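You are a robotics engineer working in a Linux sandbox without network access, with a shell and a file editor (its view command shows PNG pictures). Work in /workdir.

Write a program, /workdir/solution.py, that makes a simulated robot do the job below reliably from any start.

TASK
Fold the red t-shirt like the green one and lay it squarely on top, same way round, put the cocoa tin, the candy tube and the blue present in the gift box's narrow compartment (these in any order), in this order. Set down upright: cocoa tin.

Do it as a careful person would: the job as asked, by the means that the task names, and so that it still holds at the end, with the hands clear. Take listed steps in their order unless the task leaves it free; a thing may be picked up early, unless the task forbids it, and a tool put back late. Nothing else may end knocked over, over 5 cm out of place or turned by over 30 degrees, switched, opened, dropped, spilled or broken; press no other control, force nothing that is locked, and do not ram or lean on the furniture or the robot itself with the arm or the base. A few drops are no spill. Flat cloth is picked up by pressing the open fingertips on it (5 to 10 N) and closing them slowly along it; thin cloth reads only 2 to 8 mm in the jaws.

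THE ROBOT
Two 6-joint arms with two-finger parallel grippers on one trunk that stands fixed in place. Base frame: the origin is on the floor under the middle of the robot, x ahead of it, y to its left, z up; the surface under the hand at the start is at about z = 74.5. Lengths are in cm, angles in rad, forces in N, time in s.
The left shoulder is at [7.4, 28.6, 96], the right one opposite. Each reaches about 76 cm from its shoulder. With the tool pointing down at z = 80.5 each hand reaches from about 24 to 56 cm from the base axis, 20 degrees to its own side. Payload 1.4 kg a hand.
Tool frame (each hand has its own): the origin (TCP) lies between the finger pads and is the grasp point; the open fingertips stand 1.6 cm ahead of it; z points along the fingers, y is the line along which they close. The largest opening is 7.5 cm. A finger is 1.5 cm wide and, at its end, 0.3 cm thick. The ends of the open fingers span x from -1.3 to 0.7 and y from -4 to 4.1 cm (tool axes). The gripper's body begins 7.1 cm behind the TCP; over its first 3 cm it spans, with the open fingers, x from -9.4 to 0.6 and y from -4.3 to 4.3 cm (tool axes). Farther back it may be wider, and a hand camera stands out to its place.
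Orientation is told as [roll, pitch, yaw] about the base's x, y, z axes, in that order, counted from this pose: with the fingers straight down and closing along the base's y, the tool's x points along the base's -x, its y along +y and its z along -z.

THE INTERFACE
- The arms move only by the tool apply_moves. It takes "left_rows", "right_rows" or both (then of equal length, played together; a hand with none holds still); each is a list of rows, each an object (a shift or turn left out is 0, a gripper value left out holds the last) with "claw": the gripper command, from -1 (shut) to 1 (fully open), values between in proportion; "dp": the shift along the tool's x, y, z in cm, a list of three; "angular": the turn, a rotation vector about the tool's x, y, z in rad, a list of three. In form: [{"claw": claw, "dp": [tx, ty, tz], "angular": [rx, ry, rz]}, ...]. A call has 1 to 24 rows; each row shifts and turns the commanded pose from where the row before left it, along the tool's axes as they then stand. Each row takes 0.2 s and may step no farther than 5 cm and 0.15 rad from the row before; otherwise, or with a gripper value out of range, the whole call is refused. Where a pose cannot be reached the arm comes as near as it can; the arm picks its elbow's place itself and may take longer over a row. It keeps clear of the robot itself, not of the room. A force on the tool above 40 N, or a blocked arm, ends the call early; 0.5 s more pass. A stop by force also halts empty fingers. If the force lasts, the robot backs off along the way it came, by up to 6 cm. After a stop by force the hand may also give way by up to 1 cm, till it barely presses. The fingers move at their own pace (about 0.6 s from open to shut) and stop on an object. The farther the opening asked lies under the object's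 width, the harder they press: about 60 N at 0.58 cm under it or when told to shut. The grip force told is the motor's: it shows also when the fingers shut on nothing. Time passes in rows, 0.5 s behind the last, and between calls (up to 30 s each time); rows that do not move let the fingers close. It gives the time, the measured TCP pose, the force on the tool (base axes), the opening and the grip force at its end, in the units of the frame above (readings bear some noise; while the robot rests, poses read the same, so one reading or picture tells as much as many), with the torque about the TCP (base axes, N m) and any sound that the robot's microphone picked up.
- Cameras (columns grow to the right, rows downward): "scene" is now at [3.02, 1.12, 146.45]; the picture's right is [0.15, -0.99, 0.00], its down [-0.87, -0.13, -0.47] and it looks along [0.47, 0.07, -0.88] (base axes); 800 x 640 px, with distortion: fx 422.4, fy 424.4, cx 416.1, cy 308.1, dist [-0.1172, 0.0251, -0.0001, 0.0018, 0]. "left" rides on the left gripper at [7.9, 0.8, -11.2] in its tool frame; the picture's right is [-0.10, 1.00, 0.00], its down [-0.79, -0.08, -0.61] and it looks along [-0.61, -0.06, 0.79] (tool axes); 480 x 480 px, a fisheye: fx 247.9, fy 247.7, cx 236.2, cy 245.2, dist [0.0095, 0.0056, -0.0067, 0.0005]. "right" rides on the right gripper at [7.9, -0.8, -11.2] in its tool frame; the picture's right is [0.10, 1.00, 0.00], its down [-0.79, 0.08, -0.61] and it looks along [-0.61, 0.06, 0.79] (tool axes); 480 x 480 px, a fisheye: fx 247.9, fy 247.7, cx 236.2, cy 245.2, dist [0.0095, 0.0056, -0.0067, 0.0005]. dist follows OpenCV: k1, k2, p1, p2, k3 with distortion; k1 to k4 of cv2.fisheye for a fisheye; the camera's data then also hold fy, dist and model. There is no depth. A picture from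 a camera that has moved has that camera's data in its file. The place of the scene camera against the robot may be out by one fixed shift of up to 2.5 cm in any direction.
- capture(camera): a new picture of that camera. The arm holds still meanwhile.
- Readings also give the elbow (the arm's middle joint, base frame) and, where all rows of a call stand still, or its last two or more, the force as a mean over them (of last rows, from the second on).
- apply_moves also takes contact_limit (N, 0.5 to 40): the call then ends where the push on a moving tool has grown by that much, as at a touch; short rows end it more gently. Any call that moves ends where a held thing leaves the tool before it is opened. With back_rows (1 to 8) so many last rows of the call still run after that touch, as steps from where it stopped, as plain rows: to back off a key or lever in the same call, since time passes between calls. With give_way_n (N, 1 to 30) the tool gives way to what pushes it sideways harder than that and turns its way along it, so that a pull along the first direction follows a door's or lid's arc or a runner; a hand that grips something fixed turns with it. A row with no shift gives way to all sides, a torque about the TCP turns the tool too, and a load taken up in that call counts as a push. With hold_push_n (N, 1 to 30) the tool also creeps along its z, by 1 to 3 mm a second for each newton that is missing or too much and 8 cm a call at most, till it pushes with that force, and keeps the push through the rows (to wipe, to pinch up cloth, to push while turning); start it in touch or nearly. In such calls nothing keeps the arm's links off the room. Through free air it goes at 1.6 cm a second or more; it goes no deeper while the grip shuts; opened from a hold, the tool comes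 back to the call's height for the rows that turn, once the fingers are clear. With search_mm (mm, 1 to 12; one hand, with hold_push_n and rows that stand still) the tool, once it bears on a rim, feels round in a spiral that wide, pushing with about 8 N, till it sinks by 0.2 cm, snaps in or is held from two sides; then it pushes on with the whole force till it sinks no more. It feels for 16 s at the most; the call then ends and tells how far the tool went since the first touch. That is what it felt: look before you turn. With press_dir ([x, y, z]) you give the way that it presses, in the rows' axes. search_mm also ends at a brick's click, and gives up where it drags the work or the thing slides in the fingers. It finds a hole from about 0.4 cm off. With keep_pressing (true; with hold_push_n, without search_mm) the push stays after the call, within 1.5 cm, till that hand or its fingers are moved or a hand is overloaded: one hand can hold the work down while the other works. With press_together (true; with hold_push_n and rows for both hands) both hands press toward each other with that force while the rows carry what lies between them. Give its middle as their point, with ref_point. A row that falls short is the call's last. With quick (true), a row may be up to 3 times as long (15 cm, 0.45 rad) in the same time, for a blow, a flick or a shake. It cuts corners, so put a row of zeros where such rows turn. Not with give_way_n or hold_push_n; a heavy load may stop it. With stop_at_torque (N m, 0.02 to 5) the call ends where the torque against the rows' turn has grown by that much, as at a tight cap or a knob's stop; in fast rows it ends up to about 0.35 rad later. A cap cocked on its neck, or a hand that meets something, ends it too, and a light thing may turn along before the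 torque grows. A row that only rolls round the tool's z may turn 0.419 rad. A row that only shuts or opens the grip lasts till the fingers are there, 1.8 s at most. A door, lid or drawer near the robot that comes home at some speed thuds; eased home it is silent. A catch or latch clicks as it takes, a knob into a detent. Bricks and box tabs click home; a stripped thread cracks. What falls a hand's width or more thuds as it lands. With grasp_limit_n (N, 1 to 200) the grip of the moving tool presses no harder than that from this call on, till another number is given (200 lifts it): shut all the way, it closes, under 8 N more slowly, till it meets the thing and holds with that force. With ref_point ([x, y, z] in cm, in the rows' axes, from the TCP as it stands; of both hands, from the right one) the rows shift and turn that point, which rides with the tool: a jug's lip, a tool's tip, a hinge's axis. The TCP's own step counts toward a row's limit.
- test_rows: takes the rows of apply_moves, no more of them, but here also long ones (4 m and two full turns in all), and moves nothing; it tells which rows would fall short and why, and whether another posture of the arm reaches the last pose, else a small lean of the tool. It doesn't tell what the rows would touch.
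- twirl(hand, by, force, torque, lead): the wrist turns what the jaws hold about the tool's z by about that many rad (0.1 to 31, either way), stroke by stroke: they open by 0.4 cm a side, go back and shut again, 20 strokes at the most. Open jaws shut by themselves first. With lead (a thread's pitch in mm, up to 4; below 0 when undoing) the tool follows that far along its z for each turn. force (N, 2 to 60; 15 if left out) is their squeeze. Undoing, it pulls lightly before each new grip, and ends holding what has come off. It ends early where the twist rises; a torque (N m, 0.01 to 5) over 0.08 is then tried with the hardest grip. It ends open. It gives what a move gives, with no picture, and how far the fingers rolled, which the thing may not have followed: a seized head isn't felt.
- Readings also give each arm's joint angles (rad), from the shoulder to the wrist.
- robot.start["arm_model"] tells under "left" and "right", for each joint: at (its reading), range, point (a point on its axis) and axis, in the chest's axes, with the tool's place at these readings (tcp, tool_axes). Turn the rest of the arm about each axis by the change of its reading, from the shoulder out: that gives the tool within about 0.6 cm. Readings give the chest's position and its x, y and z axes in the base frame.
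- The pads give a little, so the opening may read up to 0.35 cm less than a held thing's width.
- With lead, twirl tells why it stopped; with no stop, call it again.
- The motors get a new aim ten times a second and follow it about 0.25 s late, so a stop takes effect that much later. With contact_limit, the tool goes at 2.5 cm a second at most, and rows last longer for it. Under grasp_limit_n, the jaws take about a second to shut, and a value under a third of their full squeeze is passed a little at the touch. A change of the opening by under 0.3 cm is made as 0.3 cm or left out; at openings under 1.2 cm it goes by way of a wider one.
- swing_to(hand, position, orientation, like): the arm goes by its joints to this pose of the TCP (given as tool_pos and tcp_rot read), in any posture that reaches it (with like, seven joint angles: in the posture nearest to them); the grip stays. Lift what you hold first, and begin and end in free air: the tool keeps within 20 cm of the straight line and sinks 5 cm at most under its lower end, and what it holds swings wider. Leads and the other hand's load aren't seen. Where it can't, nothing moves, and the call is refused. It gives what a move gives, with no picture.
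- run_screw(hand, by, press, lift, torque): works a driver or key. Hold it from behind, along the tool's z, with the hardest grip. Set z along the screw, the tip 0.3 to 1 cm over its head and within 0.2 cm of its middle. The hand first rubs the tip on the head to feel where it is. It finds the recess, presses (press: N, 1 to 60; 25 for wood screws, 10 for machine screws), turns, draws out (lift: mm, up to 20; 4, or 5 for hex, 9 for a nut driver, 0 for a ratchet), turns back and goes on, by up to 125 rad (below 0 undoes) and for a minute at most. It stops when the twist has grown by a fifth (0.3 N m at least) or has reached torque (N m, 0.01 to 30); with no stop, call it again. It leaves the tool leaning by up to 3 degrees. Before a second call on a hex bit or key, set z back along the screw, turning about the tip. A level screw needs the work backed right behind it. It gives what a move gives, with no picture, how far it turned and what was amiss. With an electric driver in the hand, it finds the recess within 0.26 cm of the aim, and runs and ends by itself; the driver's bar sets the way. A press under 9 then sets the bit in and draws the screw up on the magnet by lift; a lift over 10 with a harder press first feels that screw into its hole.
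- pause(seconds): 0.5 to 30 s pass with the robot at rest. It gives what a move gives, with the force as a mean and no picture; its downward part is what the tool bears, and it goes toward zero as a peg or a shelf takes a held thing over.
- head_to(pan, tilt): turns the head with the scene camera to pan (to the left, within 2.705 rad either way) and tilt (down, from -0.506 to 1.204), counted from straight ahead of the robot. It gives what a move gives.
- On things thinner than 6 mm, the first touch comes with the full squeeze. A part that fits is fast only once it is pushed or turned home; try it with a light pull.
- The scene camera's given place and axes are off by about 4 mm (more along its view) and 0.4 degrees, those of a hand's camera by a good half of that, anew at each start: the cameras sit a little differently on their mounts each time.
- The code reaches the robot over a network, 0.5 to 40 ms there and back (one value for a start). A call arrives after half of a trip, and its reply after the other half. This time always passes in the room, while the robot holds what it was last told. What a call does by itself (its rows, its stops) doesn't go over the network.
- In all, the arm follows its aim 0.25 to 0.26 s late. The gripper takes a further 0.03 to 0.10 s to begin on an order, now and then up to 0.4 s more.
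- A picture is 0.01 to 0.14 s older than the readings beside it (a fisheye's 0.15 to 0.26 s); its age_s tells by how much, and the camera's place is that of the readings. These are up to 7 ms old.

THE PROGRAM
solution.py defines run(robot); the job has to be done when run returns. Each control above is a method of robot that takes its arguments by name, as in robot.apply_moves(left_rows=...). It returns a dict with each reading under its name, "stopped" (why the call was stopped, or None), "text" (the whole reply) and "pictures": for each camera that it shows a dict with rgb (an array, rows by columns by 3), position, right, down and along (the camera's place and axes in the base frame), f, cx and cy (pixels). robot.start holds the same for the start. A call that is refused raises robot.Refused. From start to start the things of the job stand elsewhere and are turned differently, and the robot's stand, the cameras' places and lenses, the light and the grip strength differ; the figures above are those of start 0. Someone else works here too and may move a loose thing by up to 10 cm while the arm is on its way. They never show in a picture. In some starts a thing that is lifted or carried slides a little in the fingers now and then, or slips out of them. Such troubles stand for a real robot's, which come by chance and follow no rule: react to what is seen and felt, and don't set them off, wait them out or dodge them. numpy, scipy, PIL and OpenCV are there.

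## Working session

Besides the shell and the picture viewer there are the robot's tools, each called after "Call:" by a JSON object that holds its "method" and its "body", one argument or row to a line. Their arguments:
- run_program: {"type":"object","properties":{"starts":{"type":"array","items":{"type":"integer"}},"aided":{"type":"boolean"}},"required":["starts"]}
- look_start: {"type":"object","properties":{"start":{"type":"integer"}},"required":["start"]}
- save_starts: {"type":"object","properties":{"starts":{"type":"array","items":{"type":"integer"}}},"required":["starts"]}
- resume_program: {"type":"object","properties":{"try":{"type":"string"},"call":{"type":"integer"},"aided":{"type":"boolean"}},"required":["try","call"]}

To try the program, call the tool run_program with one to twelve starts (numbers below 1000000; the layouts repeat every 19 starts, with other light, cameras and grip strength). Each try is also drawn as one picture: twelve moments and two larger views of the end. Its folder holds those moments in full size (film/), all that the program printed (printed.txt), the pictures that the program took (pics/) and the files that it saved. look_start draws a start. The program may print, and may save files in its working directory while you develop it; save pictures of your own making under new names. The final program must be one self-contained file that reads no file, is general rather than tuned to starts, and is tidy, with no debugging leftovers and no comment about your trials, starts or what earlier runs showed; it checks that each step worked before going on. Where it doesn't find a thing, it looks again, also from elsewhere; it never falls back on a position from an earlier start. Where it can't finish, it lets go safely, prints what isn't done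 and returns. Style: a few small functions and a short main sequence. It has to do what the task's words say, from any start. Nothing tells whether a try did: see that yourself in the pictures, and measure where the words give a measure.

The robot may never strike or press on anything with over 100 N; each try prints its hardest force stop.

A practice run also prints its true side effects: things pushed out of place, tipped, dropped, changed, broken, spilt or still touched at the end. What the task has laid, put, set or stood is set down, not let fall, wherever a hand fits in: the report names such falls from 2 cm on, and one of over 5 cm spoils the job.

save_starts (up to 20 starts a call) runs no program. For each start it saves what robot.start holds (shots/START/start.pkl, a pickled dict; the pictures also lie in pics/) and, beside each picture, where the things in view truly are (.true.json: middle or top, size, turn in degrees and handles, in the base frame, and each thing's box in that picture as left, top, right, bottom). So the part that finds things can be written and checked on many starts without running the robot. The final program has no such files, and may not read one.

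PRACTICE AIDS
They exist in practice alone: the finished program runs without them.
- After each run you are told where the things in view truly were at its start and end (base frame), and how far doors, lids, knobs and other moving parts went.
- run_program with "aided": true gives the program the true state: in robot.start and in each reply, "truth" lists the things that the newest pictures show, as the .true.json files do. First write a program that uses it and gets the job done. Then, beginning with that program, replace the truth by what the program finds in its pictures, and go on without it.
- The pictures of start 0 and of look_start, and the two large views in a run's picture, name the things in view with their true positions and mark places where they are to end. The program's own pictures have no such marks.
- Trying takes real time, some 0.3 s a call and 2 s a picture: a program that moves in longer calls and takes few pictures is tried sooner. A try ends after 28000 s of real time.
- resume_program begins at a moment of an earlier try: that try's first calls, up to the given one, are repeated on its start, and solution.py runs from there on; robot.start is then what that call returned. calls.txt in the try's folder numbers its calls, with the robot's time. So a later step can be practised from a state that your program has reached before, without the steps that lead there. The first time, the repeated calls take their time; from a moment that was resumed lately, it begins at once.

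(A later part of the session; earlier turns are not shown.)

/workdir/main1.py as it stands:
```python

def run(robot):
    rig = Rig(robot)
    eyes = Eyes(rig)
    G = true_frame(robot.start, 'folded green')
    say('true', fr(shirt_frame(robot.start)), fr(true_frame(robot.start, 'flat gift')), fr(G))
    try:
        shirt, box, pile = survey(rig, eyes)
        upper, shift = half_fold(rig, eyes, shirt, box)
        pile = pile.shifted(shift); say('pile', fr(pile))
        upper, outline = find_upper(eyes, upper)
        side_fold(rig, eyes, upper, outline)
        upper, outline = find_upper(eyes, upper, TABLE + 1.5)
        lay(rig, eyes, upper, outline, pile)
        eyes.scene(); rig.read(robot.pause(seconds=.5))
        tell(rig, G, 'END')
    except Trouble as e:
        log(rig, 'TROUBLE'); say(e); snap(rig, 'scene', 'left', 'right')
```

```bash
cd /workdir && cat build.sh && wc -l p*.py dev.py main1.py fake.py && cat p0_head.py p1_arm.py
```

```text
#!/bin/sh
cd /workdir; cat p0_head.py p1_arm.py p2_see.py p3_cloth.py p4_items.py dev.py ${1:-main1.py} > solution.py
   59 p0_head.py
  198 p1_arm.py
  174 p2_see.py
  148 p3_cloth.py
    0 p4_items.py
   40 dev.py
   18 main1.py
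   39 fake.py
  676 total
"""Folds the red t-shirt onto the green one and packs three gifts into the box's narrow compartment.

Lengths are in cm and angles in rad. A hand's pose is the point between its fingertips and its
angles (yaw, tilt, roll). A thing's frame has u along it, away from the robot, and v to its left.
"""
import cv2
import numpy as np
from scipy.optimize import least_squares
from scipy.spatial.transform import Rotation

rad = np.radians
UP = np.array([0., 0., 1.])
TABLE, BOX_FLOOR, PILE_TOP, RIM = 74.5, 74.9, 77., 77.5


class Trouble(Exception):
    """A step did not work."""


def unit(angle):
    return np.array([np.cos(angle), np.sin(angle)])


def heading(v):
    return np.arctan2(v[1], v[0])


def xyz(xy, z):
    return np.array([xy[0], xy[1], z], float)


def turned(vector):
    return Rotation.from_rotvec(vector).as_matrix()


def between(R, S):
    return Rotation.from_matrix(R.T @ S).as_rotvec()


class Frame:
    """A place and heading on the table."""

    def __init__(self, origin, yaw):
        self.o, self.yaw = np.array(origin[:2], float), yaw
        self.u, self.v = unit(yaw), unit(yaw + np.pi / 2)

    def __call__(self, u, v, z=None):
        p = self.o + u * self.u + v * self.v
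        return p if z is None else xyz(p, z)

    def local(self, points):
        return (np.asarray(points)[..., :2] - self.o) @ np.c_[self.u, self.v]

    def world(self, points):
        return self.o + points @ np.array([self.u, self.v])

    def shifted(self, by):
        return Frame(self.o + by, self.yaw)


# ---------------------------------------------------------------- the arms

BASE = {'left': np.array([6., 30.]), 'right': np.array([6., -30.])}
DOWN = np.diag([-1., 1., -1.])
TIP = 1.6
STIFFNESS = 100 * np.array([80., 80, 80, 10, 10, 10])
PARK = {'left': ((22, 50, 98), rad([50, 0, 0])), 'right': ((29, -31, 111), rad([0, 32, 0]))}
# An arm as balls: link (0 hand, 1 wrist, 2 forearm, 3 upper arm), place in that link, radius.
BALLS = np.array([
    [0, 0, 0, 0, .5], [0, -3.6, 0, -3.8, 1.2], [0, -1.5, 5.6, -9, .4], [0, -1.5, -5.6, -9, .4],
    [0, -9, 4.8, -9, .5], [0, -9, -4.8, -9, .5], [0, -9.6, 0, -9.6, .8], [0, -4.6, 0, -11.3, 1.8],
    [0, 10, 0, -12.5, 1], [0, 5.4, 0, -12, 1], [0, -4.6, 0, -16.2, 3.6], [1, -7.1, 0, 0, 3.5],
    [1, 2.8, 0, 3, 1.5], [1, -.8, 0, -3.5, 4.3], [1, 0, 0, -6.6, 4.7], [2, -.5, 0, -4, 4.3],
    [2, -1.5, 0, -10, 3.4], [2, -1, 0, -17, 3.2], [2, -1.5, 0, -22.5, 6], [3, 1, 0, -7, 4.5], [3, .5, 0, -16, 4.5]])
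RADII = BALLS[:, 4]


def tool(angles):
    """The tool's axes: turned by yaw, the fingers tilted that way and rolled to its left."""
    return Rotation.from_euler('ZXY', [angles[0], angles[2], -angles[1]]).as_matrix() @ DOWN


def angles_of(R):
    yaw, roll, pitch = Rotation.from_matrix(R @ DOWN).as_euler('ZXY')
    return np.array([yaw, -pitch, roll])


def posture(side, p, R):
    """The joints' places and axes in this pose, and how far (rad) they stay from their ends."""
    wrist = p - 4.4 * R[:, 0] - (16.6 + TIP) * R[:, 2]
    out = xyz(unit(heading(wrist[:2] - BASE[side])), 0)
    across = np.array([-out[1], out[0], 0])
    lean = np.arctan2(R[:, 2] @ out, R[2, 2]) % (2 * np.pi)
    shoulder = xyz(BASE[side], 96) + 2 * out
    fourth = wrist - 7.4 * (np.sin(lean) * out + np.cos(lean) * UP)
    r, z = (fourth - shoulder) @ out, fourth[2] - 96
    c = (r * r + z * z - 26.4 ** 2 - 25.2 ** 2) / (2 * 26.4 * 25.2)
    bend = np.arccos(np.clip(c, -1, 1))
    upper = np.arctan2(r, z) - np.arctan2(25.2 * np.sin(bend), 26.4 + 25.2 * np.cos(bend))
    elbow = shoulder + 26.4 * (np.sin(upper) * out + np.cos(upper) * UP)
    fifth = np.cos(lean) * out - np.sin(lean) * UP
    twist = np.arctan2(fifth @ R[:, 1], fifth @ R[:, 0])
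    room = min(bend - .25 - max(c - 1, 0), 2.81 - bend, 1.536 - abs(lean - upper - bend - .24), 2.059 - abs(twist))
    return (np.array([shoulder - 2 * out, shoulder, elbow, fourth, wrist, wrist]),
            np.array([UP, across, across, across, fifth, R[:, 2]]), room)


def shape(side, p, R):
    """The middles of the arm's balls in this pose, and the joints' room."""
    places, axes, room = posture(side, p, R)
    origins, frames = [p - TIP * R[:, 2]], [R]
    for k in (4, 3, 2):
        z = places[k] - places[k - 1]
        z /= np.linalg.norm(z)
        origins.append(places[k])
        frames.append(np.c_[np.cross(axes[1], z), axes[1], z])
    link = BALLS[:, 0].astype(int)
    return np.array(origins)[link] + np.einsum('kij,kj->ki', np.array(frames)[link], BALLS[:, 1:4]), room


def pushing(side, p, R, force):
    """The pose to command so that the soft arm, held at p and R, pushes with that force."""
    places, axes, _ = posture(side, p, R)
    levers = np.cross(axes, p - places)
    give = levers @ force / STIFFNESS
    return p + give @ levers, turned(give @ axes) @ R


class Arm:
    """One arm: p, R and gap are what it was told; at, axes, width and force are what it reads."""

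    def __init__(self, side, reply):
        self.side = side
        self.read(reply)
        self.p, self.R, self.gap = self.at, self.axes, self.width

    def read(self, reply):
        self.axes = Rotation.from_euler('xyz', reply[self.side + '_tcp_rot']).as_matrix() @ DOWN
        self.at = np.array(reply[self.side + '_tool_pos']) + TIP * self.axes[:, 2]
        self.width, self.force = reply[self.side + '_width'], np.array(reply[self.side + '_force'])

    def row(self, p, R, gap):
        shift = self.R.T @ (p - TIP * R[:, 2] - self.p + TIP * self.R[:, 2])
        turn = between(self.R, R)
        self.p, self.R, self.gap = p, R, gap
        return {'dp': shift.tolist(), 'angular': turn.tolist(), 'claw': float(np.clip(gap / 3.75 - 1, -1, 1))}

    @property
    def angles(self):
        return angles_of(self.R)


class Rig:
    """Both arms, moved within their reach and clear of each other, the table and the wall."""

    def __init__(self, robot):
        self.robot = robot
        self.L, self.R = self.arms = Arm('left', robot.start), Arm('right', robot.start)
        self.wall = -44.

    def read(self, reply):
        for arm in self.arms:
            arm.read(reply)
        return reply

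    def lacks(self, poses, floor):
        """What (cm) the poses {arm: (point, axes)} lack of a safe distance from every limit."""
        lack, shapes = [], []
        for arm in self.arms:
            balls, room = shape(arm.side, *poses.get(arm, (arm.p, arm.R)))
            shapes.append(balls)
            if arm in poses:
                x, y, z = balls.T
                platform = np.hypot(np.maximum(x - 16, 0), np.maximum(z - 86, 0)) - RADII
                foot = np.hypot(np.linalg.norm(balls[:, :2] - BASE[arm.side], axis=1), np.maximum(z - 99, 0)) - RADII
                lack += [20 * (.12 - room), 1.2 - platform.min(), 8 - foot[:15].min(),
                         floor + 2 - (z - RADII)[2:].min(), self.wall - (y - RADII)[2:].min()]
        gaps = np.linalg.norm(shapes[0][:, None] - shapes[1], axis=-1) - RADII - RADII[:, None]
        return np.maximum(np.r_[lack, 2.5 - gaps.min(1)], 0)

    def orient(self, wishes, floor=TABLE, weights=(1, 1, 1), before=None):
        """The poses nearest to the wishes {arm: (point, angles)} that the arms can take together."""
        wish = np.concatenate([angles for _, angles in wishes.values()])
        weights = np.tile(weights, len(wishes))

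        def poses(x):
            return {arm: (np.array(p, float), x[3 * i:3 * i + 3]) for i, (arm, (p, _)) in enumerate(wishes.items())}

        def cost(x):
            lack = self.lacks({arm: (p, tool(angles)) for arm, (p, angles) in poses(x).items()}, floor)
            return np.r_[weights * (x - wish), 2 * lack, 0 if before is None else 1.5 * (x - wish - before)]

        first = wish if before is None else wish + before
        return poses(least_squares(cost, first, ftol=1e-3, xtol=1e-3).x)

    def send(self, plan, **options):
        """Plays the rows {arm: [(point, axes, gap), ...]}."""
        for k in range(0, len(next(iter(plan.values()))), 24):
            rows = {arm.side + '_rows': [arm.row(*pose) for pose in poses[k:k + 24]] for arm, poses in plan.items()}
            reply = self.read(self.robot.apply_moves(**rows, **options))
            short = [f'{key}: {text}' for key, text in reply.items() if 'out of reach' in key]
            if reply['stopped'] or short:
                for arm in plan:
                    arm.p, arm.R = arm.at, arm.axes
                raise Trouble(reply['stopped'] or short[0])

    def move(self, ways, step=3., rows=1, **options):
        """Straight moves through {arm: [(point, axes, gap), ...]}; what is None or left out stays."""
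        plan = {arm: [(arm.p, arm.R, arm.gap)] for arm in ways}
        for goals in zip(*ways.values()):
            legs = {}
            for arm, goal in zip(ways, goals):
                p, R, gap = plan[arm][-1]
                q, S, wide = (old if new is None else new for old, new in zip((p, R, gap), goal + (None, None)))
                legs[arm] = p, q - p, R, between(R, S), gap, wide - gap
            n = int(np.ceil(max(max(np.linalg.norm(leg[1]) / step, np.linalg.norm(leg[3]) / .13, rows,
                                    (np.linalg.norm(leg[1]) + TIP * np.linalg.norm(leg[3])) / 4.9)
                                for leg in legs.values())))
            for arm, (p, shift, R, turn, gap, widen) in legs.items():
                plan[arm] += [(p + shift * t, R @ turned(turn * t), gap + widen * t) for t in np.arange(1, n + 1) / n]
        self.send({arm: poses[1:] for arm, poses in plan.items()}, **options)

    def travel(self, *stops, step=4.4, floor=TABLE, weights=(1, 1, 1), gap=None):
        """Moves through stops {arm: (point, angles)}, leaning the hands on the way as they need."""
        now = {arm: (arm.p, arm.angles) for arm in stops[0]}
        ways = {arm: [] for arm in now}
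        for stop in stops:
            goal = self.orient(stop, floor, weights)
            n = int(np.ceil(max(max(np.linalg.norm(goal[arm][0] - now[arm][0]) / step,
                                    np.linalg.norm(goal[arm][1] - now[arm][1]) / .125, 1) for arm in now)))
            lean = np.zeros(3 * len(now))
            for t in np.arange(1, n + 1) / n:
                wishes = {arm: tuple(a + (b - a) * t for a, b in zip(now[arm], goal[arm])) for arm in now}
                poses = self.orient(wishes, floor, before=lean) if t < 1 else goal
                lean = np.concatenate([poses[arm][1] - wishes[arm][1] for arm in now])
                for arm, (p, angles) in poses.items():
                    ways[arm].append((p, tool(angles), gap))
            now = goal
        self.move(ways, step=step * 1.01)

    def settle(self, goals, tries=2):
        """Shifts the commands until the readings are at the goals {arm: point}."""
        for _ in range(tries):
            off = {arm: np.clip(goal - arm.at, -2, 2) for arm, goal in goals.items()}
            if max(np.linalg.norm(o) for o in off.values()) < .3:
                break
            self.move({arm: [(arm.p + .8 * o,)] for arm, o in off.items()}, rows=2)

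    def jaws(self, arms, gap, **options):
        self.move({arm: [(None, None, gap)] for arm in arms}, rows=2, **options)

    def park(self, *arms):
        """Lifts the hands and takes them out of the scene camera's view."""
        for arm in sorted(arms or self.arms, key=lambda arm: arm.side, reverse=True):
            if np.linalg.norm(arm.p - PARK[arm.side][0]) > 3:
                self.travel({arm: (xyz(arm.p, max(arm.p[2], 88)), arm.angles)}, {arm: PARK[arm.side]})
```

```bash
cd /workdir && cat p2_see.py p3_cloth.py dev.py main1.py fake.py
```

```text
# ---------------------------------------------------------------- seeing

def mirrored(half):
    half = np.array(half, float)
    return np.vstack([half, half[::-1] * [1, -1]])


SHIRT = mirrored([(0, 16.65), (26.2, 16.65), (25, 20.5), (34, 26), (41.1, 14.3), (44.1, 6.8), (45.1, 5.4), (43.6, 2.4)])
PILE = mirrored([(-11.5, 3), (-10.7, 8.1), (1, 8.7), (8.5, 8.9), (9.6, 6), (10.5, 4.9), (9.3, 2.2)])
BOX = mirrored([(-18, 12.5), (18, 12.5)])


def opened(mask, size=3):
    return cv2.morphologyEx(mask.astype(np.uint8), cv2.MORPH_OPEN, np.ones((size, size))) > 0


def grown(mask, size):
    return cv2.dilate(mask.astype(np.uint8), np.ones((size, size))) > 0


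def largest(mask):
    n, labels, stats, _ = cv2.connectedComponentsWithStats(opened(mask).astype(np.uint8))
    return labels == 1 + stats[1:, 4].argmax() if n > 1 else labels > 0


def hit(eye, rays, z):
    """Where the rays meet the level z."""
    return eye[:2] + rays[:, :2] * ((z - eye[2]) / np.minimum(rays[:, 2], -1e-3))[:, None]


def outside(points, polygon):
    """The signed distance of points from a polygon."""
    edges = np.roll(polygon, -1, 0) - polygon
    d = points[:, None] - polygon
    off = d - np.clip((d * edges).sum(-1) / ((edges * edges).sum(-1) + 1e-9), 0, 1)[..., None] * edges
    crossing = ((d[..., 1] < 0) != (d[..., 1] < edges[:, 1])) & (d[..., 0] < d[..., 1] * edges[:, 0] / (edges[:, 1] + 1e-9))
    return np.linalg.norm(off, axis=-1).min(1) * np.where(crossing.sum(1) % 2, -1, 1)


def thinned(rows, count=150):
    return rows[::max(1, len(rows) // count)]


def robust_fit(misses, first, spreads, scales=(2, .8, .3)):
    """The values near 'first' (by their spreads) that make most misses small, and the share that is."""
    x = first = np.array(first, float)
    for scale in scales:
        def cost(x):
            m = misses(x)
            return np.r_[np.sign(m) * np.sqrt(np.log1p((m / scale) ** 2) * 60 / len(m)), (x - first) / spreads]
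        x = least_squares(cost, x, x_scale=spreads, ftol=1e-4).x
    return x, np.mean(np.abs(misses(x)) < .6)


class View:
    """A picture, its camera, and where it shows which colours."""

    def __init__(self, picture, shift=0.):
        self.eye = np.array(picture['position'], float) + shift
        self.axes = np.array([picture['right'], picture['down'], picture['along']], float).T
        self.K = np.array([[picture['f'], 0, picture['cx']], [0, picture['fy'], picture['cy']], [0, 0, 1.]])
        self.dist = np.array(picture['dist'], float)
        self.lens = cv2.fisheye if picture['model'] == 'fisheye' else cv2
        r, g, b = np.log(cv2.GaussianBlur(np.array(picture['rgb'], np.float32), (0, 0), .7) + 6).transpose(2, 0, 1)
        self.rg, self.gb, self.light = r - g, g - b, np.exp(r)
        self.red = (self.rg - self.gb > .28) & (self.rg > .75)
        self.green = (self.rg < .2) & (self.gb - self.rg > .5)
        self.wood = (self.rg + self.gb > 1.02) & (self.rg > .35) & (self.light > 50) & ~self.red
        self.pale = (self.rg + self.gb < 1.02) & (self.light > 75) & ~self.green
        self.free = np.pad(np.ones(np.subtract(r.shape, 6), bool), 3)

    def hide_hand(self, arm):
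        """Leaves out the hand that carries this camera, and the lens's dark corners."""
        tips = self.pixels([arm.at + arm.axes @ [0, s * (arm.width / 2 + .8), .6] for s in (-1, 1)])
        rows, cols = np.indices(self.free.shape)
        below = rows - tips[:, 1].min() + 4
        flare = np.minimum(below, 110)
        self.free &= (below < 0) | (cols < tips[0, 0] - flare) | (cols > tips[1, 0] + flare)
        self.free &= np.hypot(cols - self.K[0, 2], rows - self.K[1, 2]) < 255
        return self

    def rays(self, pixels):
        if not len(pixels):
            return np.zeros((0, 3))
        xy = self.lens.undistortPoints(np.array(pixels, float).reshape(-1, 1, 2), self.K, self.dist)[:, 0]
        return np.c_[xy, np.ones(len(xy))] @ self.axes.T

    def pixels(self, points):
        local = (np.reshape(points, (-1, 1, 3)) - self.eye) @ self.axes
        return self.lens.projectPoints(local, np.zeros(3), np.zeros(3), self.K, self.dist)[0][:, 0]

    def border(self, mask, beside=None):
        """The rays to the outer border of a mask; with 'beside', only where that colour adjoins."""
        contours = cv2.findContours(mask.astype(np.uint8), cv2.RETR_EXTERNAL, cv2.CHAIN_APPROX_NONE)[0]
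        px = np.vstack([np.zeros((0, 2), int)] + [c[:, 0] for c in contours if len(c) > 40])
        valid = self.free if beside is None else self.free & grown(opened(beside), 5)
        px = px[valid[px[:, 1], px[:, 0]]]
        inward = np.dstack(np.gradient(cv2.GaussianBlur(mask.astype(np.float32), (0, 0), 1.5))[::-1])[px[:, 1], px[:, 0]]
        return self.rays(px - .5 * inward / (np.linalg.norm(inward, axis=1, keepdims=True) + 1e-6))

    def outline(self, mask, z, beside=None):
        return hit(self.eye, self.border(mask, beside), z)


def place(points, polygon, guess=None):
    """The frame in which the polygon fits these points best, and the share of them that it fits."""
    if len(points) < 40:
        return None, 0.
    points = thinned(points)
    middle = polygon.mean(0)
    guesses = [guess] if guess else [Frame(points.mean(0) - Frame((0, 0), a)(*middle), a) for a in rad([-25, 0, 25])]

    def frame(x):
        return Frame(x[:2] - Frame((0, 0), x[2])(*middle), x[2])

    fits = [robust_fit(lambda x: outside(frame(x).local(points), polygon), [*g(*middle), g.yaw], [8, 8, .4]) for g in guesses]
    x, share = max(fits, key=lambda fit: fit[1])
    return frame(x), share


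class Eyes:
    """The cameras. The scene camera's place is corrected by what the pictures show."""

    def __init__(self, rig):
        self.rig, self.shift = rig, np.zeros(3)

    def picture(self, camera):
        self.rig.read(self.rig.robot.pause(seconds=.5))
        return self.rig.robot.capture(camera=camera)['pictures'][camera]

    def scene(self):
        return View(self.picture('scene'), self.shift)

    def hand(self, arm):
        return View(self.picture(arm.side)).hide_hand(arm)

    def level(self, view, outlines):
        """Corrects the scene camera's height so that outlines (rays, frame, polygon, z) have their true size."""
        def misses(x):
            return np.concatenate([
                outside(Frame(frame.o + x[3 * i + 1:3 * i + 3], frame.yaw + x[3 * i + 3]).local(
                    hit(view.eye + x[0] * UP, thinned(rays), z)), polygon)
                for i, (rays, frame, polygon, z) in enumerate(outlines)])
        x, _ = robust_fit(misses, np.zeros(1 + 3 * len(outlines)), [3] + [5, 5, .2] * len(outlines), (.8, .3))
        self.shift[2] += x[0]
        view.eye[2] += x[0]

    def offset(self, arm, polygon, z, doubt=1.5):
        """How far the red cloth's outline lies from this polygon, seen from the hand and at its fingertips."""
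        view = self.hand(arm)
        rays = view.border(opened(view.red), view.wood)
        points = hit(view.eye, rays, z)
        rays = thinned(rays[(np.linalg.norm(points - arm.at[:2], axis=1) < 20) & (np.abs(outside(points, polygon)) < 2 + 2 * doubt)])
        if len(rays) < 30:
            return None
        weights = np.minimum(1, 2 * (rays[:, 2] / np.linalg.norm(rays, axis=1)) ** 2)

        def misses(x):
            turn = turned(x[3:])
            eye = arm.at + x[:3] + turn @ (view.eye - arm.at)
            return weights * outside(hit(eye, rays @ turn.T, z), polygon)

        x, share = robust_fit(misses, np.zeros(6), [doubt, doubt, .5, .05, .05, .04 * doubt])
        say('offset', arm.side, (-x[:3]).round(1), np.degrees(x[3:]).round(), round(share, 2), len(rays))
        return -x[:2] if share > .5 else None


def find_box(view, guess=None):
    pile = largest(view.green | view.red & grown(largest(view.green), 1))
    inside = largest((view.pale | view.green) & grown(pile, 161))
    rays = view.border(inside, view.wood | view.green)
    return place(hit(view.eye, rays, RIM), BOX, guess) + (rays,)


# ---------------------------------------------------------------- the shirt

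CLOTH = TABLE + .3
HEM_GRIP = 14.8


def survey(rig, eyes):
    rig.park()
    rig.robot.head_to(pan=.15, tilt=1.05)
    view = eyes.scene()
    red = view.border(largest(view.red), view.wood)
    shirt, _ = place(hit(view.eye, red, CLOTH), SHIRT)
    box, _, rim = find_box(view)
    eyes.level(view, [(red, shirt, SHIRT, CLOTH), (rim, box, BOX, RIM)])
    shirt, a = place(hit(view.eye, red, CLOTH), SHIRT, shirt)
    box, b, _ = find_box(view, box)
    pile, c = place(view.outline(largest(view.green), PILE_TOP - .5), PILE, box.shifted(-4.9 * box.u))
    say('survey', fr(shirt), fr(box), fr(pile), np.round([a, b, c], 2), eyes.shift.round(1))
    return shirt, box, pile


def pinch(rig, spots, gap, z=CLOTH, force=7):
    """Presses the open fingertips on the spots {arm: xy}, shuts them and lifts a little."""
    axes = {arm: arm.R for arm in spots}
    rig.move({arm: [(arm.p + xyz(spot, z + 1.5) - arm.at, None, gap)] for arm, spot in spots.items()}, step=1.5)
    rig.settle({arm: xyz(spot, z + 1.5) for arm, spot in spots.items()})
    rig.move({arm: [(xyz(arm.p, z - .3),), pushing(arm.side, xyz(arm.p, z), arm.R, -force * UP)] for arm in spots}, step=.7)
    log(rig, 'down', spots); say('   off', [(arm.at[:2] - spot).round(1) for arm, spot in spots.items()])
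    rig.jaws(spots, 0.)
    log(rig, 'shut', spots)
    rig.move({arm: [(xyz(spot, z + 3.5), axes[arm])] for arm, spot in spots.items()}, step=1.5)
    say('   widths', [arm.width for arm in spots])
    return [arm for arm in spots if arm.width < .07]


def half_fold(rig, eyes, shirt, box, bite=2.2):
    L, R = rig.arms
    across = {L: HEM_GRIP, R: -HEM_GRIP}
    gap = bite + 1.2

    def hands(frame, u, height, roll=0.):
        return {arm: (frame(u, v, TABLE + height), [frame.yaw + np.pi / 2, 0, rad(roll)]) for arm, v in across.items()}

    rig.travel({L: hands(shirt, 2, 14)[L], R: ((27, -12, 97), rad([40, 20, 0]))}, gap=gap)
    rig.travel(hands(shirt, 1.5, 12), hands(shirt, bite - gap / 2, 4.5, -3), weights=(1, .5, 2))
    offsets = {arm: eyes.offset(arm, shirt.world(SHIRT), CLOTH, 2) for arm in across}
    shift = np.mean(list(offsets.values()), 0)
    eyes.shift[:2] += shift
    shirt, box = shirt.shifted(shift), box.shifted(shift)
    say('shirt', fr(shirt))
    if pinch(rig, {arm: shirt(bite - gap / 2, v) + offsets[arm] - shift for arm, v in across.items()}, gap):
        raise Trouble('missed the hem')
    snap(rig, 'left', 'right')
    near = max(29, shirt.world(SHIRT)[:, 0].min() - 1)
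    clear = max(box(u, 12.5)[1] for u in (-12, 0)) + 29.5
    upper = Frame((near - 21, np.clip(shirt(28, 0)[1], clear, max(clear, 28))), 0.)
    say('aim', fr(upper))
    rig.travel(hands(shirt, 1, 6), hands(upper, 17, 14), hands(upper, 15.8, 23), hands(upper, 22, 19), hands(upper, 31, 12), hands(upper, 37, 6.5), step=2.5)
    log(rig, 'over')
    offsets = {arm: eyes.offset(arm, upper.world(SHIRT), CLOTH, 3) for arm in across}
    left, right = (upper(37, v) + offsets[arm] for arm, v in across.items())
    yaw = heading(left - right) - np.pi / 2
    upper = Frame((left + right) / 2 - 37 * unit(yaw), yaw)
    say('upper', fr(upper))
    end = hands(upper, 41 - bite * .6, 1.5, 10)
    rig.travel(end, step=1.5)
    rig.settle({arm: p for arm, (p, _) in end.items()})
    log(rig, 'there'); snap(rig, 'left', 'right')
    rig.jaws(across, 3.)
    low = {arm: arm.p[2] - arm.at[2] + TABLE + .9 for arm in across}
    rig.travel({arm: (xyz(arm.p[:2] + 1.5 * upper.u, low[arm]), arm.angles) for arm in across},
               {arm: (xyz(arm.p[:2] + 4.5 * upper.u, low[arm]), arm.angles) for arm in across}, step=1.)
    log(rig, 'wiped')
    rig.travel({arm: (arm.p + 7 * UP, arm.angles) for arm in across})
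    snap(rig, 'left', 'right')
    rig.park()
    return upper, shift


def find_upper(eyes, guess, z=CLOTH):
    view = eyes.scene()
    cloth = largest(view.red)
    points = view.outline(cloth, CLOTH, view.wood)
    u, v = guess.local(points).T
    upper, share = place(points[(u > 27) & (np.abs(outside(guess.local(points), SHIRT)) < 3)], SHIRT, guess)
    outline = view.outline(cloth, z)
    say('found upper', fr(upper), round(share, 2))
    tell(eyes.rig, upper)
    return upper, outline


def side_fold(rig, eyes, upper, outline, bite=2.4):
    L = rig.L
    gap = bite + 1.2
    cuff = Frame(upper(30.5, -23.85), upper.yaw - rad(30))
    spot = cuff(0, bite - gap / 2)

    def hand(u, v, height, yaw, roll):
        return {L: (upper(u, v, TABLE + height), [upper.yaw + rad(yaw), 0, rad(roll)])}

    rig.travel({L: (xyz(spot, 88), [cuff.yaw, 0, 0])}, {L: (xyz(spot, TABLE + 4.5), [cuff.yaw, 0, rad(3)])}, gap=gap, weights=(1, .5, 2))
    spot = spot + eyes.offset(L, thinned(outline), CLOTH)
    if pinch(rig, {L: spot}, gap):
        raise Trouble('missed the sleeve')
    rig.travel(hand(31, -21, 6, -15, 10), hand(31, -16, 10, 0, 5), hand(31, -9.4, 11.5, 0, 0), hand(31, -3, 8, 5, -15), hand(31, 1, 2.5, 15, -35), step=2)
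    rig.settle({L: upper(31, 1, TABLE + 2.5)})
    log(rig, 'there', [L]); snap(rig, 'left')
    rig.jaws([L], 2.5)
    rig.move({L: [(L.p + xyz(upper.v * 3, .3),), (L.p + xyz(upper.v * 4, 8),)]}, step=1.5)
    rig.park()


def lay(rig, eyes, upper, outline, pile, land=-3.5, hinge=-9., end=5.5):
    L, R = rig.arms
    u, v = upper.local(outline).T
    near = np.median(u[(u < u.min() + 2.5) & (np.abs(v) < 7)])
    side = (v < -4) & (u > near + 2) & (u < 39)
    slope, start = np.polyfit(u[side], v[side], 1)
    edge = Frame(upper(near, start + slope * near), upper.yaw + np.arctan(slope))
    length = 44.2 - near
    say('near %.1f edge v %.1f..%.1f' % (near, start + slope * near, start + slope * 42))
    along = {L: 39 - near, R: 2.3}

    def hands(frame, u, v, z, roll=0.):
        return {arm: (frame(u + a, v, z), [frame.yaw, 0, rad(roll)]) for arm, a in along.items()}

    def over(v, height, roll=0.):
        return hands(pile, -length / 2 + .2, v, PILE_TOP + height, roll)

    hover = rig.orient(hands(edge, 0, .3, TABLE + 5, 5), weights=(1.4, 1, 2.2))
    rig.travel({L: (hover[L][0] + 6 * UP, hover[L][1]), R: ((28, -8, 92), rad([10, 10, 0]))}, gap=6.)
    rig.travel({L: hover[L], R: (hover[R][0] - xyz(edge.u + 4 * edge.v, -2), hover[R][1])}, hover)
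    spots = {arm: edge(a, .3) + eyes.offset(arm, thinned(outline), TABLE + 1.5) for arm, a in along.items()}
    if pinch(rig, spots, 6., TABLE + .5):
        raise Trouble('missed the edge')
    free = dict(weights=(1, 1, .5))
    rig.travel(hands(edge, 0, 1, 90), hands(edge, 0, -6, 106), over(land + 1, 33), step=2.5, **free)
    log(rig, 'over')
    rig.travel(over(land, 30), over(hinge, 17), step=1.5, floor=RIM, **free)
    log(rig, 'hinge'); snap(rig, 'scene')
    rig.travel(over(-3, 13, -10), over(end - 3, 7.5, -25), over(end, 3, -30), step=1.5, floor=RIM)
    rig.settle({arm: p for arm, (p, _) in over(end, 3).items()})
    log(rig, 'laid'); snap(rig, 'left', 'right')
    rig.jaws(along, 3.)
    rig.move({arm: [(arm.p + xyz(pile.v * 2.5, 1.5),), (arm.p + xyz(pile.v * 3, 6),)] for arm in along}, step=1.5)
    rig.park()


def say(*a):
    with open('log.txt', 'a') as f:
        print(*a, file=f)

_read = Rig.read
def _r(self, reply):
    self.last = reply
    return _read(self, reply)
Rig.read = _r

def log(rig, name, arms=None):
    say('%-7s t=%.0f' % (name, rig.last['t']), ' | '.join('%s %s d%s a%s F%s w %.2f' % (
        a.side[0], a.at.round(1), (a.p - a.at).round(1), np.degrees(angles_of(a.axes)).round(), a.force.round(0), a.width) for a in arms or rig.arms))

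def truth(r, name):
    return next((t for t in r.get('truth', []) if t['name'].startswith(name)), None)

def shirt_frame(r):
    c = np.array(truth(r, 'red')['own_corners'])[:, :2]
    return Frame((c[0] + c[1]) / 2, heading(c[1] - c[0]) - np.pi / 2)

def true_frame(r, name):
    b = truth(r, name)
    return Frame(b['centre'], rad(b['yaw'] + 90))

def fr(F):
    return '(%.1f %.1f %.0f°)' % (*F.o, np.degrees(F.yaw))

def snap(rig, *cams):
    rig.robot.pause(seconds=.5)
    for c in cams:
        r = rig.robot.capture(camera=c)
    return r

def tell(rig, F, name=''):
    t = truth(rig.last, 'red') or truth(rig.robot.pause(seconds=.5), 'red')
    if t:
        say('TRUE', name, 'corners', F.local(np.array(t['corners'])).round(1).tolist(), 'own', F.local(np.array(t['own_corners'])).round(1).tolist(), 'neck', F.local(np.array(t['neck'])).round(1), 'top', t['top_z'])


def run(robot):
    rig = Rig(robot)
    eyes = Eyes(rig)
    G = true_frame(robot.start, 'folded green')
    say('true', fr(shirt_frame(robot.start)), fr(true_frame(robot.start, 'flat gift')), fr(G))
    try:
        shirt, box, pile = survey(rig, eyes)
        upper, shift = half_fold(rig, eyes, shirt, box)
        pile = pile.shifted(shift); say('pile', fr(pile))
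        upper, outline = find_upper(eyes, upper)
        side_fold(rig, eyes, upper, outline)
        upper, outline = find_upper(eyes, upper, TABLE + 1.5)
        lay(rig, eyes, upper, outline, pile)
        eyes.scene(); rig.read(robot.pause(seconds=.5))
        tell(rig, G, 'END')
    except Trouble as e:
        log(rig, 'TROUBLE'); say(e); snap(rig, 'scene', 'left', 'right')
# dry run of solution.py against an ideal robot with truth in place of vision; reports the worst lack of clearance
import sys,pickle,json,glob,os,numpy as np
exec(open('/workdir/solution.py').read())
class Fake:
    class Refused(Exception): pass
    def __init__(s,n):
        s.start=pickle.load(open(f'/workdir/shots/{n}/start.pkl','rb'))
        s.start['truth']=json.load(open(f'/workdir/shots/{n}/pics/000_scene.true.json'))['things']
        s.r=dict(s.start); s.rig=Rig(s); s.worst=[]
    def apply_moves(s,**k):
        n=max(len(k.get(x+'_rows',[])) for x in ('left','right')); w=(0,)
        for i in range(n):
          for side in ('left','right'):
            for row in k.get(side+'_rows',[])[i:i+1]:
                R=Rotation.from_euler('xyz',s.r[side+'_tcp_rot']).as_matrix()@DOWN
                assert np.linalg.norm(row['dp'])<=5 and np.linalg.norm(row['angular'])<=.15,row
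                s.r[side+'_tool_pos']=np.array(s.r[side+'_tool_pos'])+R@row['dp']
                s.r[side+'_tcp_rot']=Rotation.from_matrix(R@turned(row['angular'])@DOWN).as_euler('xyz')
                s.r[side+'_width']=max((row['claw']+1)*3.75,.3)
          s.rig.read(s.r); l=s.rig.lacks({a:(a.at,a.axes) for a in s.rig.arms},70)
          if l.max()>w[0]: w=(round(l.max(),1),(['reach','plat','foot','floor','wall']*2+['arms']*30)[l.argmax()]+'LR '[min(l.argmax()//5,2)],'row',i,s.rig.L.at.round(),s.rig.R.at.round())
        if w[0]>1.1:
            f=sys._getframe()
            while f.f_code.co_name in ('apply_moves','send','move','travel','settle','jaws'): f=f.f_back
            s.worst.append(f'{f.f_code.co_name}:{f.f_lineno} '+' '.join(map(str,w)))
        s.r['t']+=.5+.2*n
        return dict(s.r)
    def capture(s,camera): return dict(s.start)
    def __getattr__(s,n): return lambda **k: dict(s.r)
def survey(rig,eyes):
    rig.park(); r=rig.robot.start
    return shirt_frame(r),true_frame(r,'flat gift'),true_frame(r,'folded green')
Eyes.offset=lambda *a,**k: np.zeros(2)
def find_upper(eyes,g,z=0):
    P=np.array([(21.5,-9.4),(44,-9.4),(44,16),(21.5,16)]); t=np.linspace(0,1,40)[:,None]
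    return g,g.world(np.vstack([a+(b-a)*t for a,b in zip(P,np.roll(P,-1,0))]))
os.chdir('/tmp')
for n in sys.argv[1:]:
    f=Fake(int(n)); run(f); print(n,'t=%.0f'%f.r['t'],*f.worst,sep='\n   ',flush=True)
```

```bash
cd /workdir && cat exp6.py && cat lib2.py && ls runs | tail -30 && ./build.sh && time python fake.py 0 16
```

```text
def lay(g, U, G, tipv=0., hinge=(-7.5, 17)):
    L, R = g.L, g.R
    A = {L: 40., R: 24.5}
    mid = 33.3
    on = lambda v, z, roll=0: {a: (U(A[a], v, z), [U.yaw, 0, rad(roll)]) for a in (L, R)}
    over = lambda v, h, roll=0: {a: (G(A[a] - mid, v, 77 + h), [G.yaw, 0, rad(roll)]) for a in (L, R)}
    x, poses, lack = orient({a.side: w for a, w in on(-8.8, 76, 5).items()}, TABLE, weights=(1.4, 1, 2.2))
    say('pick', np.degrees(x).round(), lack)
    g.go({L: [(U(A[L], -8.8, 84), poses['left'][1])], R: [(xyz((28, -8), 90), tool(rad(10), rad(10)))]}, step=4.5)
    g.go({R: [(U(A[R] - 1, -12, 81), poses['right'][1])]}, step=4.5)
    g.pinch({a: (poses[a.side][0][:2], poses[a.side][1]) for a in (L, R)}, gap=6., z=TABLE + .5, look=True)
    free = (1, 1, .5)
    x = carry(g, [(on(-8.8, 77.5, 5), (1.4, 1, 2.2)), (on(-8, 90), free)], x, TABLE)
    g.log('lifted'); g.snap('scene', 'right')
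    x = carry(g, [(on(-8, 90), free), (on(-15, 106), free), (over(tipv + 4, 33), free)], x, 77.5)
    g.log('over'); g.snap('scene', 'right')
    x = carry(g, [(over(tipv + 4, 33), free), (over(tipv + 3, 30), free), (over(*hinge), free)], x, 77.5, 1.5)
    g.log('hinge'); g.snap('scene', 'right')
    x = carry(g, [(over(*hinge), free), (over(-1, 13, -10), free), (over(4.5, 7.5, -25), (1, 1, 1)), (over(7.5, 3, -30), (1, 1, 1))], x, 77.5, 1.5)
    g.log('laid'); g.snap('scene', 'right')
    g.move({a: [(None, None, 3.)] for a in (L, R)})
    g.move({a: [(a.p + xyz(G.v * 2.5, 1.5), a.R), (a.p + xyz(G.v * 3, 6), a.R)] for a in (L, R)}, step=1.5)
    g.park([L]); g.park([R])
    return g.snap('scene')

def run(robot):
    g = Rig(robot)
    U = Frame((6.49, 26.06), rad(2.6)); G = Frame((42.9, -13.9), rad(1))
    g.park([g.R])
    say(truth(lay(g, U, G), 'red'))

from scipy.optimize import least_squares
# An arm as balls: link (0 hand, 1 wrist, 2 forearm, 3 upper arm), place in that link, radius.
BALLS = np.array([
    [0, 0, 0, 0, .5], [0, -3.6, 0, -3.8, 1.2], [0, -1.5, 5.6, -9, .4], [0, -1.5, -5.6, -9, .4], [0, -9, 4.8, -9, .5],
    [0, -9, -4.8, -9, .5], [0, -9.6, 0, -9.6, .8], [0, -4.6, 0, -11.3, 1.8], [0, 10, 0, -12.5, 1], [0, 5.4, 0, -12, 1],
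    [0, -4.6, 0, -16.2, 3.6], [1, -7.1, 0, 0, 3.5], [1, 2.8, 0, 3, 1.5], [1, -.8, 0, -3.5, 4.3], [1, 0, 0, -6.6, 4.7],
    [2, -.5, 0, -4, 4.3], [2, -1.5, 0, -10, 3.4], [2, -1, 0, -17, 3.2], [2, -1.5, 0, -22.5, 6], [3, 1, 0, -7, 4.5],
    [3, .5, 0, -16, 4.5]])


def outline(side, p, R):
    places, axes, room = posture(side, p, R)
    origins, frames = [p - TIP * R[:, 2]], [R]
    for k in (4, 3, 2):
        z = places[k] - places[k - 1]
        z /= np.linalg.norm(z)
        origins.append(places[k])
        frames.append(np.c_[np.cross(axes[1], z), axes[1], z])
    link = BALLS[:, 0].astype(int)
    return np.array(origins)[link] + np.einsum('kij,kj->ki', np.array(frames)[link], BALLS[:, 1:4]), room


def shortfalls(poses, floor):
    """How much (cm) these poses lack of a safe distance from all limits; poses: {side: (point, axes)}."""
    r, lack, shapes = BALLS[:, 4], [], []
    for side, (p, R) in poses.items():
        b, room = outline(side, p, R)
        shapes.append(b)
        platform = np.hypot(np.maximum(b[:, 0] - 16, 0), np.maximum(b[:, 2] - 86, 0)) - r
        foot = np.hypot(np.linalg.norm(b[:, :2] - BASE[side], axis=1), np.maximum(b[:, 2] - 99, 0)) - r - 6.5
        lack += [20 * (.12 - room), 1.5 - platform.min(), 1.5 - foot[:15].min(), floor + 2.5 - (b[2:, 2] - r[2:]).min()]
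    if len(shapes) == 2:
        lack += list(2.5 - (np.linalg.norm(shapes[0][:, None] - shapes[1], axis=-1) - r - r[:, None]).min(1))
    return np.maximum(lack, 0)


def orient(wishes, floor, before=None, weights=(1, 1, 1)):
    """The axes nearest to the wishes {side: (point, [yaw, tilt, roll])} that the arms can take together."""
    wish = np.concatenate([w for _, w in wishes.values()])
    w = np.tile(weights, len(wishes))

    def poses(x):
        return {s: (p, tool(*x[3 * i:3 * i + 3])) for i, (s, (p, _)) in enumerate(wishes.items())}

    def cost(x):
        return np.r_[w * (x - wish), 0 if before is None else 1.5 * (x - before), 2 * shortfalls(poses(x), floor)]
    x = least_squares(cost, wish if before is None else before, diff_step=None, ftol=1e-3, xtol=1e-3).x
    return x, poses(x), shortfalls(poses(x), floor).max()


def carry(g, keys, x, floor, step=2.5):
    """keys: [({arm: (point, angles)}, weights)], from the first, where the hands are."""
    ways = {a: [] for a in keys[0][0]}
    for (k0, w0), (k1, w1) in zip(keys, keys[1:]):
        n = int(np.ceil(max(np.linalg.norm(k1[a][0] - k0[a][0]) for a in ways) / step))
        for t in np.arange(1, n + 1) / n:
            mix = lambda a, b: (1 - t) * np.array(a) + t * np.array(b)
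            x, poses, lack = orient({a.side: (mix(k0[a][0], k1[a][0]), mix(k0[a][1], k1[a][1])) for a in ways}, floor, x, mix(w0, w1))
            for a in ways:
                ways[a].append(poses[a.side])
            if lack > .5:
                say('lack', round(lack, 1), np.degrees(x).round())
    say('angles', np.degrees(x).round())
    g.move(ways, step=step * 1.01)
    return x
002_start0
003_start0
004_start0
005_start0
005_start1
005_start3
006_start0
006_start1
006_start3
007_start0
008_start0
009_start0
009_start1
009_start2
010_start0
010_start2
011_start0
012_start0
012_start2
012_start3
013_start0
014_start0
014_start12
014_start23
014_start4
014_start9
015_start0
015_start12
015_start4
015_start9
0
   t=81
   pinch:459 1.6 platR row 1 [23. 47. 75.] [22. 18. 75.]
   pinch:461 1.6 platR row 0 [22. 47. 74.] [22. 17. 72.]
   pinch:463 1.6 platR row 0 [22. 47. 75.] [22. 17. 73.]
   pinch:459 3.1 arms  row 8 [46. 19. 73.] [31. 17. 72.]
   pinch:461 3.1 arms  row 1 [46. 19. 73.] [31. 17. 72.]
   pinch:463 2.7 arms  row 0 [46. 19. 74.] [31. 17. 73.]
   lay:569 24.6 reachR row 16 [ 47.  13. 106.] [ 32.  13. 106.]
   lay:573 2.2 arms  row 11 [ 49. -12.  85.] [ 34. -12.  85.]
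16
   t=93
   pinch:459 2.6 arms  row 7 [46. 14. 73.] [31. 12. 72.]
   pinch:461 2.6 arms  row 0 [46. 14. 73.] [31. 12. 72.]
   pinch:463 2.2 arms  row 0 [47. 14. 74.] [31. 12. 73.]
   lay:569 21.9 reachL row 13 [ 47.   8. 106.] [ 32.   8. 106.]
   lay:573 6.7 arms  row 12 [ 55. -20.  85.] [ 40. -16.  85.]
   lay:573 2.7 arms  row 0 [ 55. -17.  80.] [ 41. -13.  80.]
real	0m11.435s
user	0m10.902s
sys	0m0.115s
```

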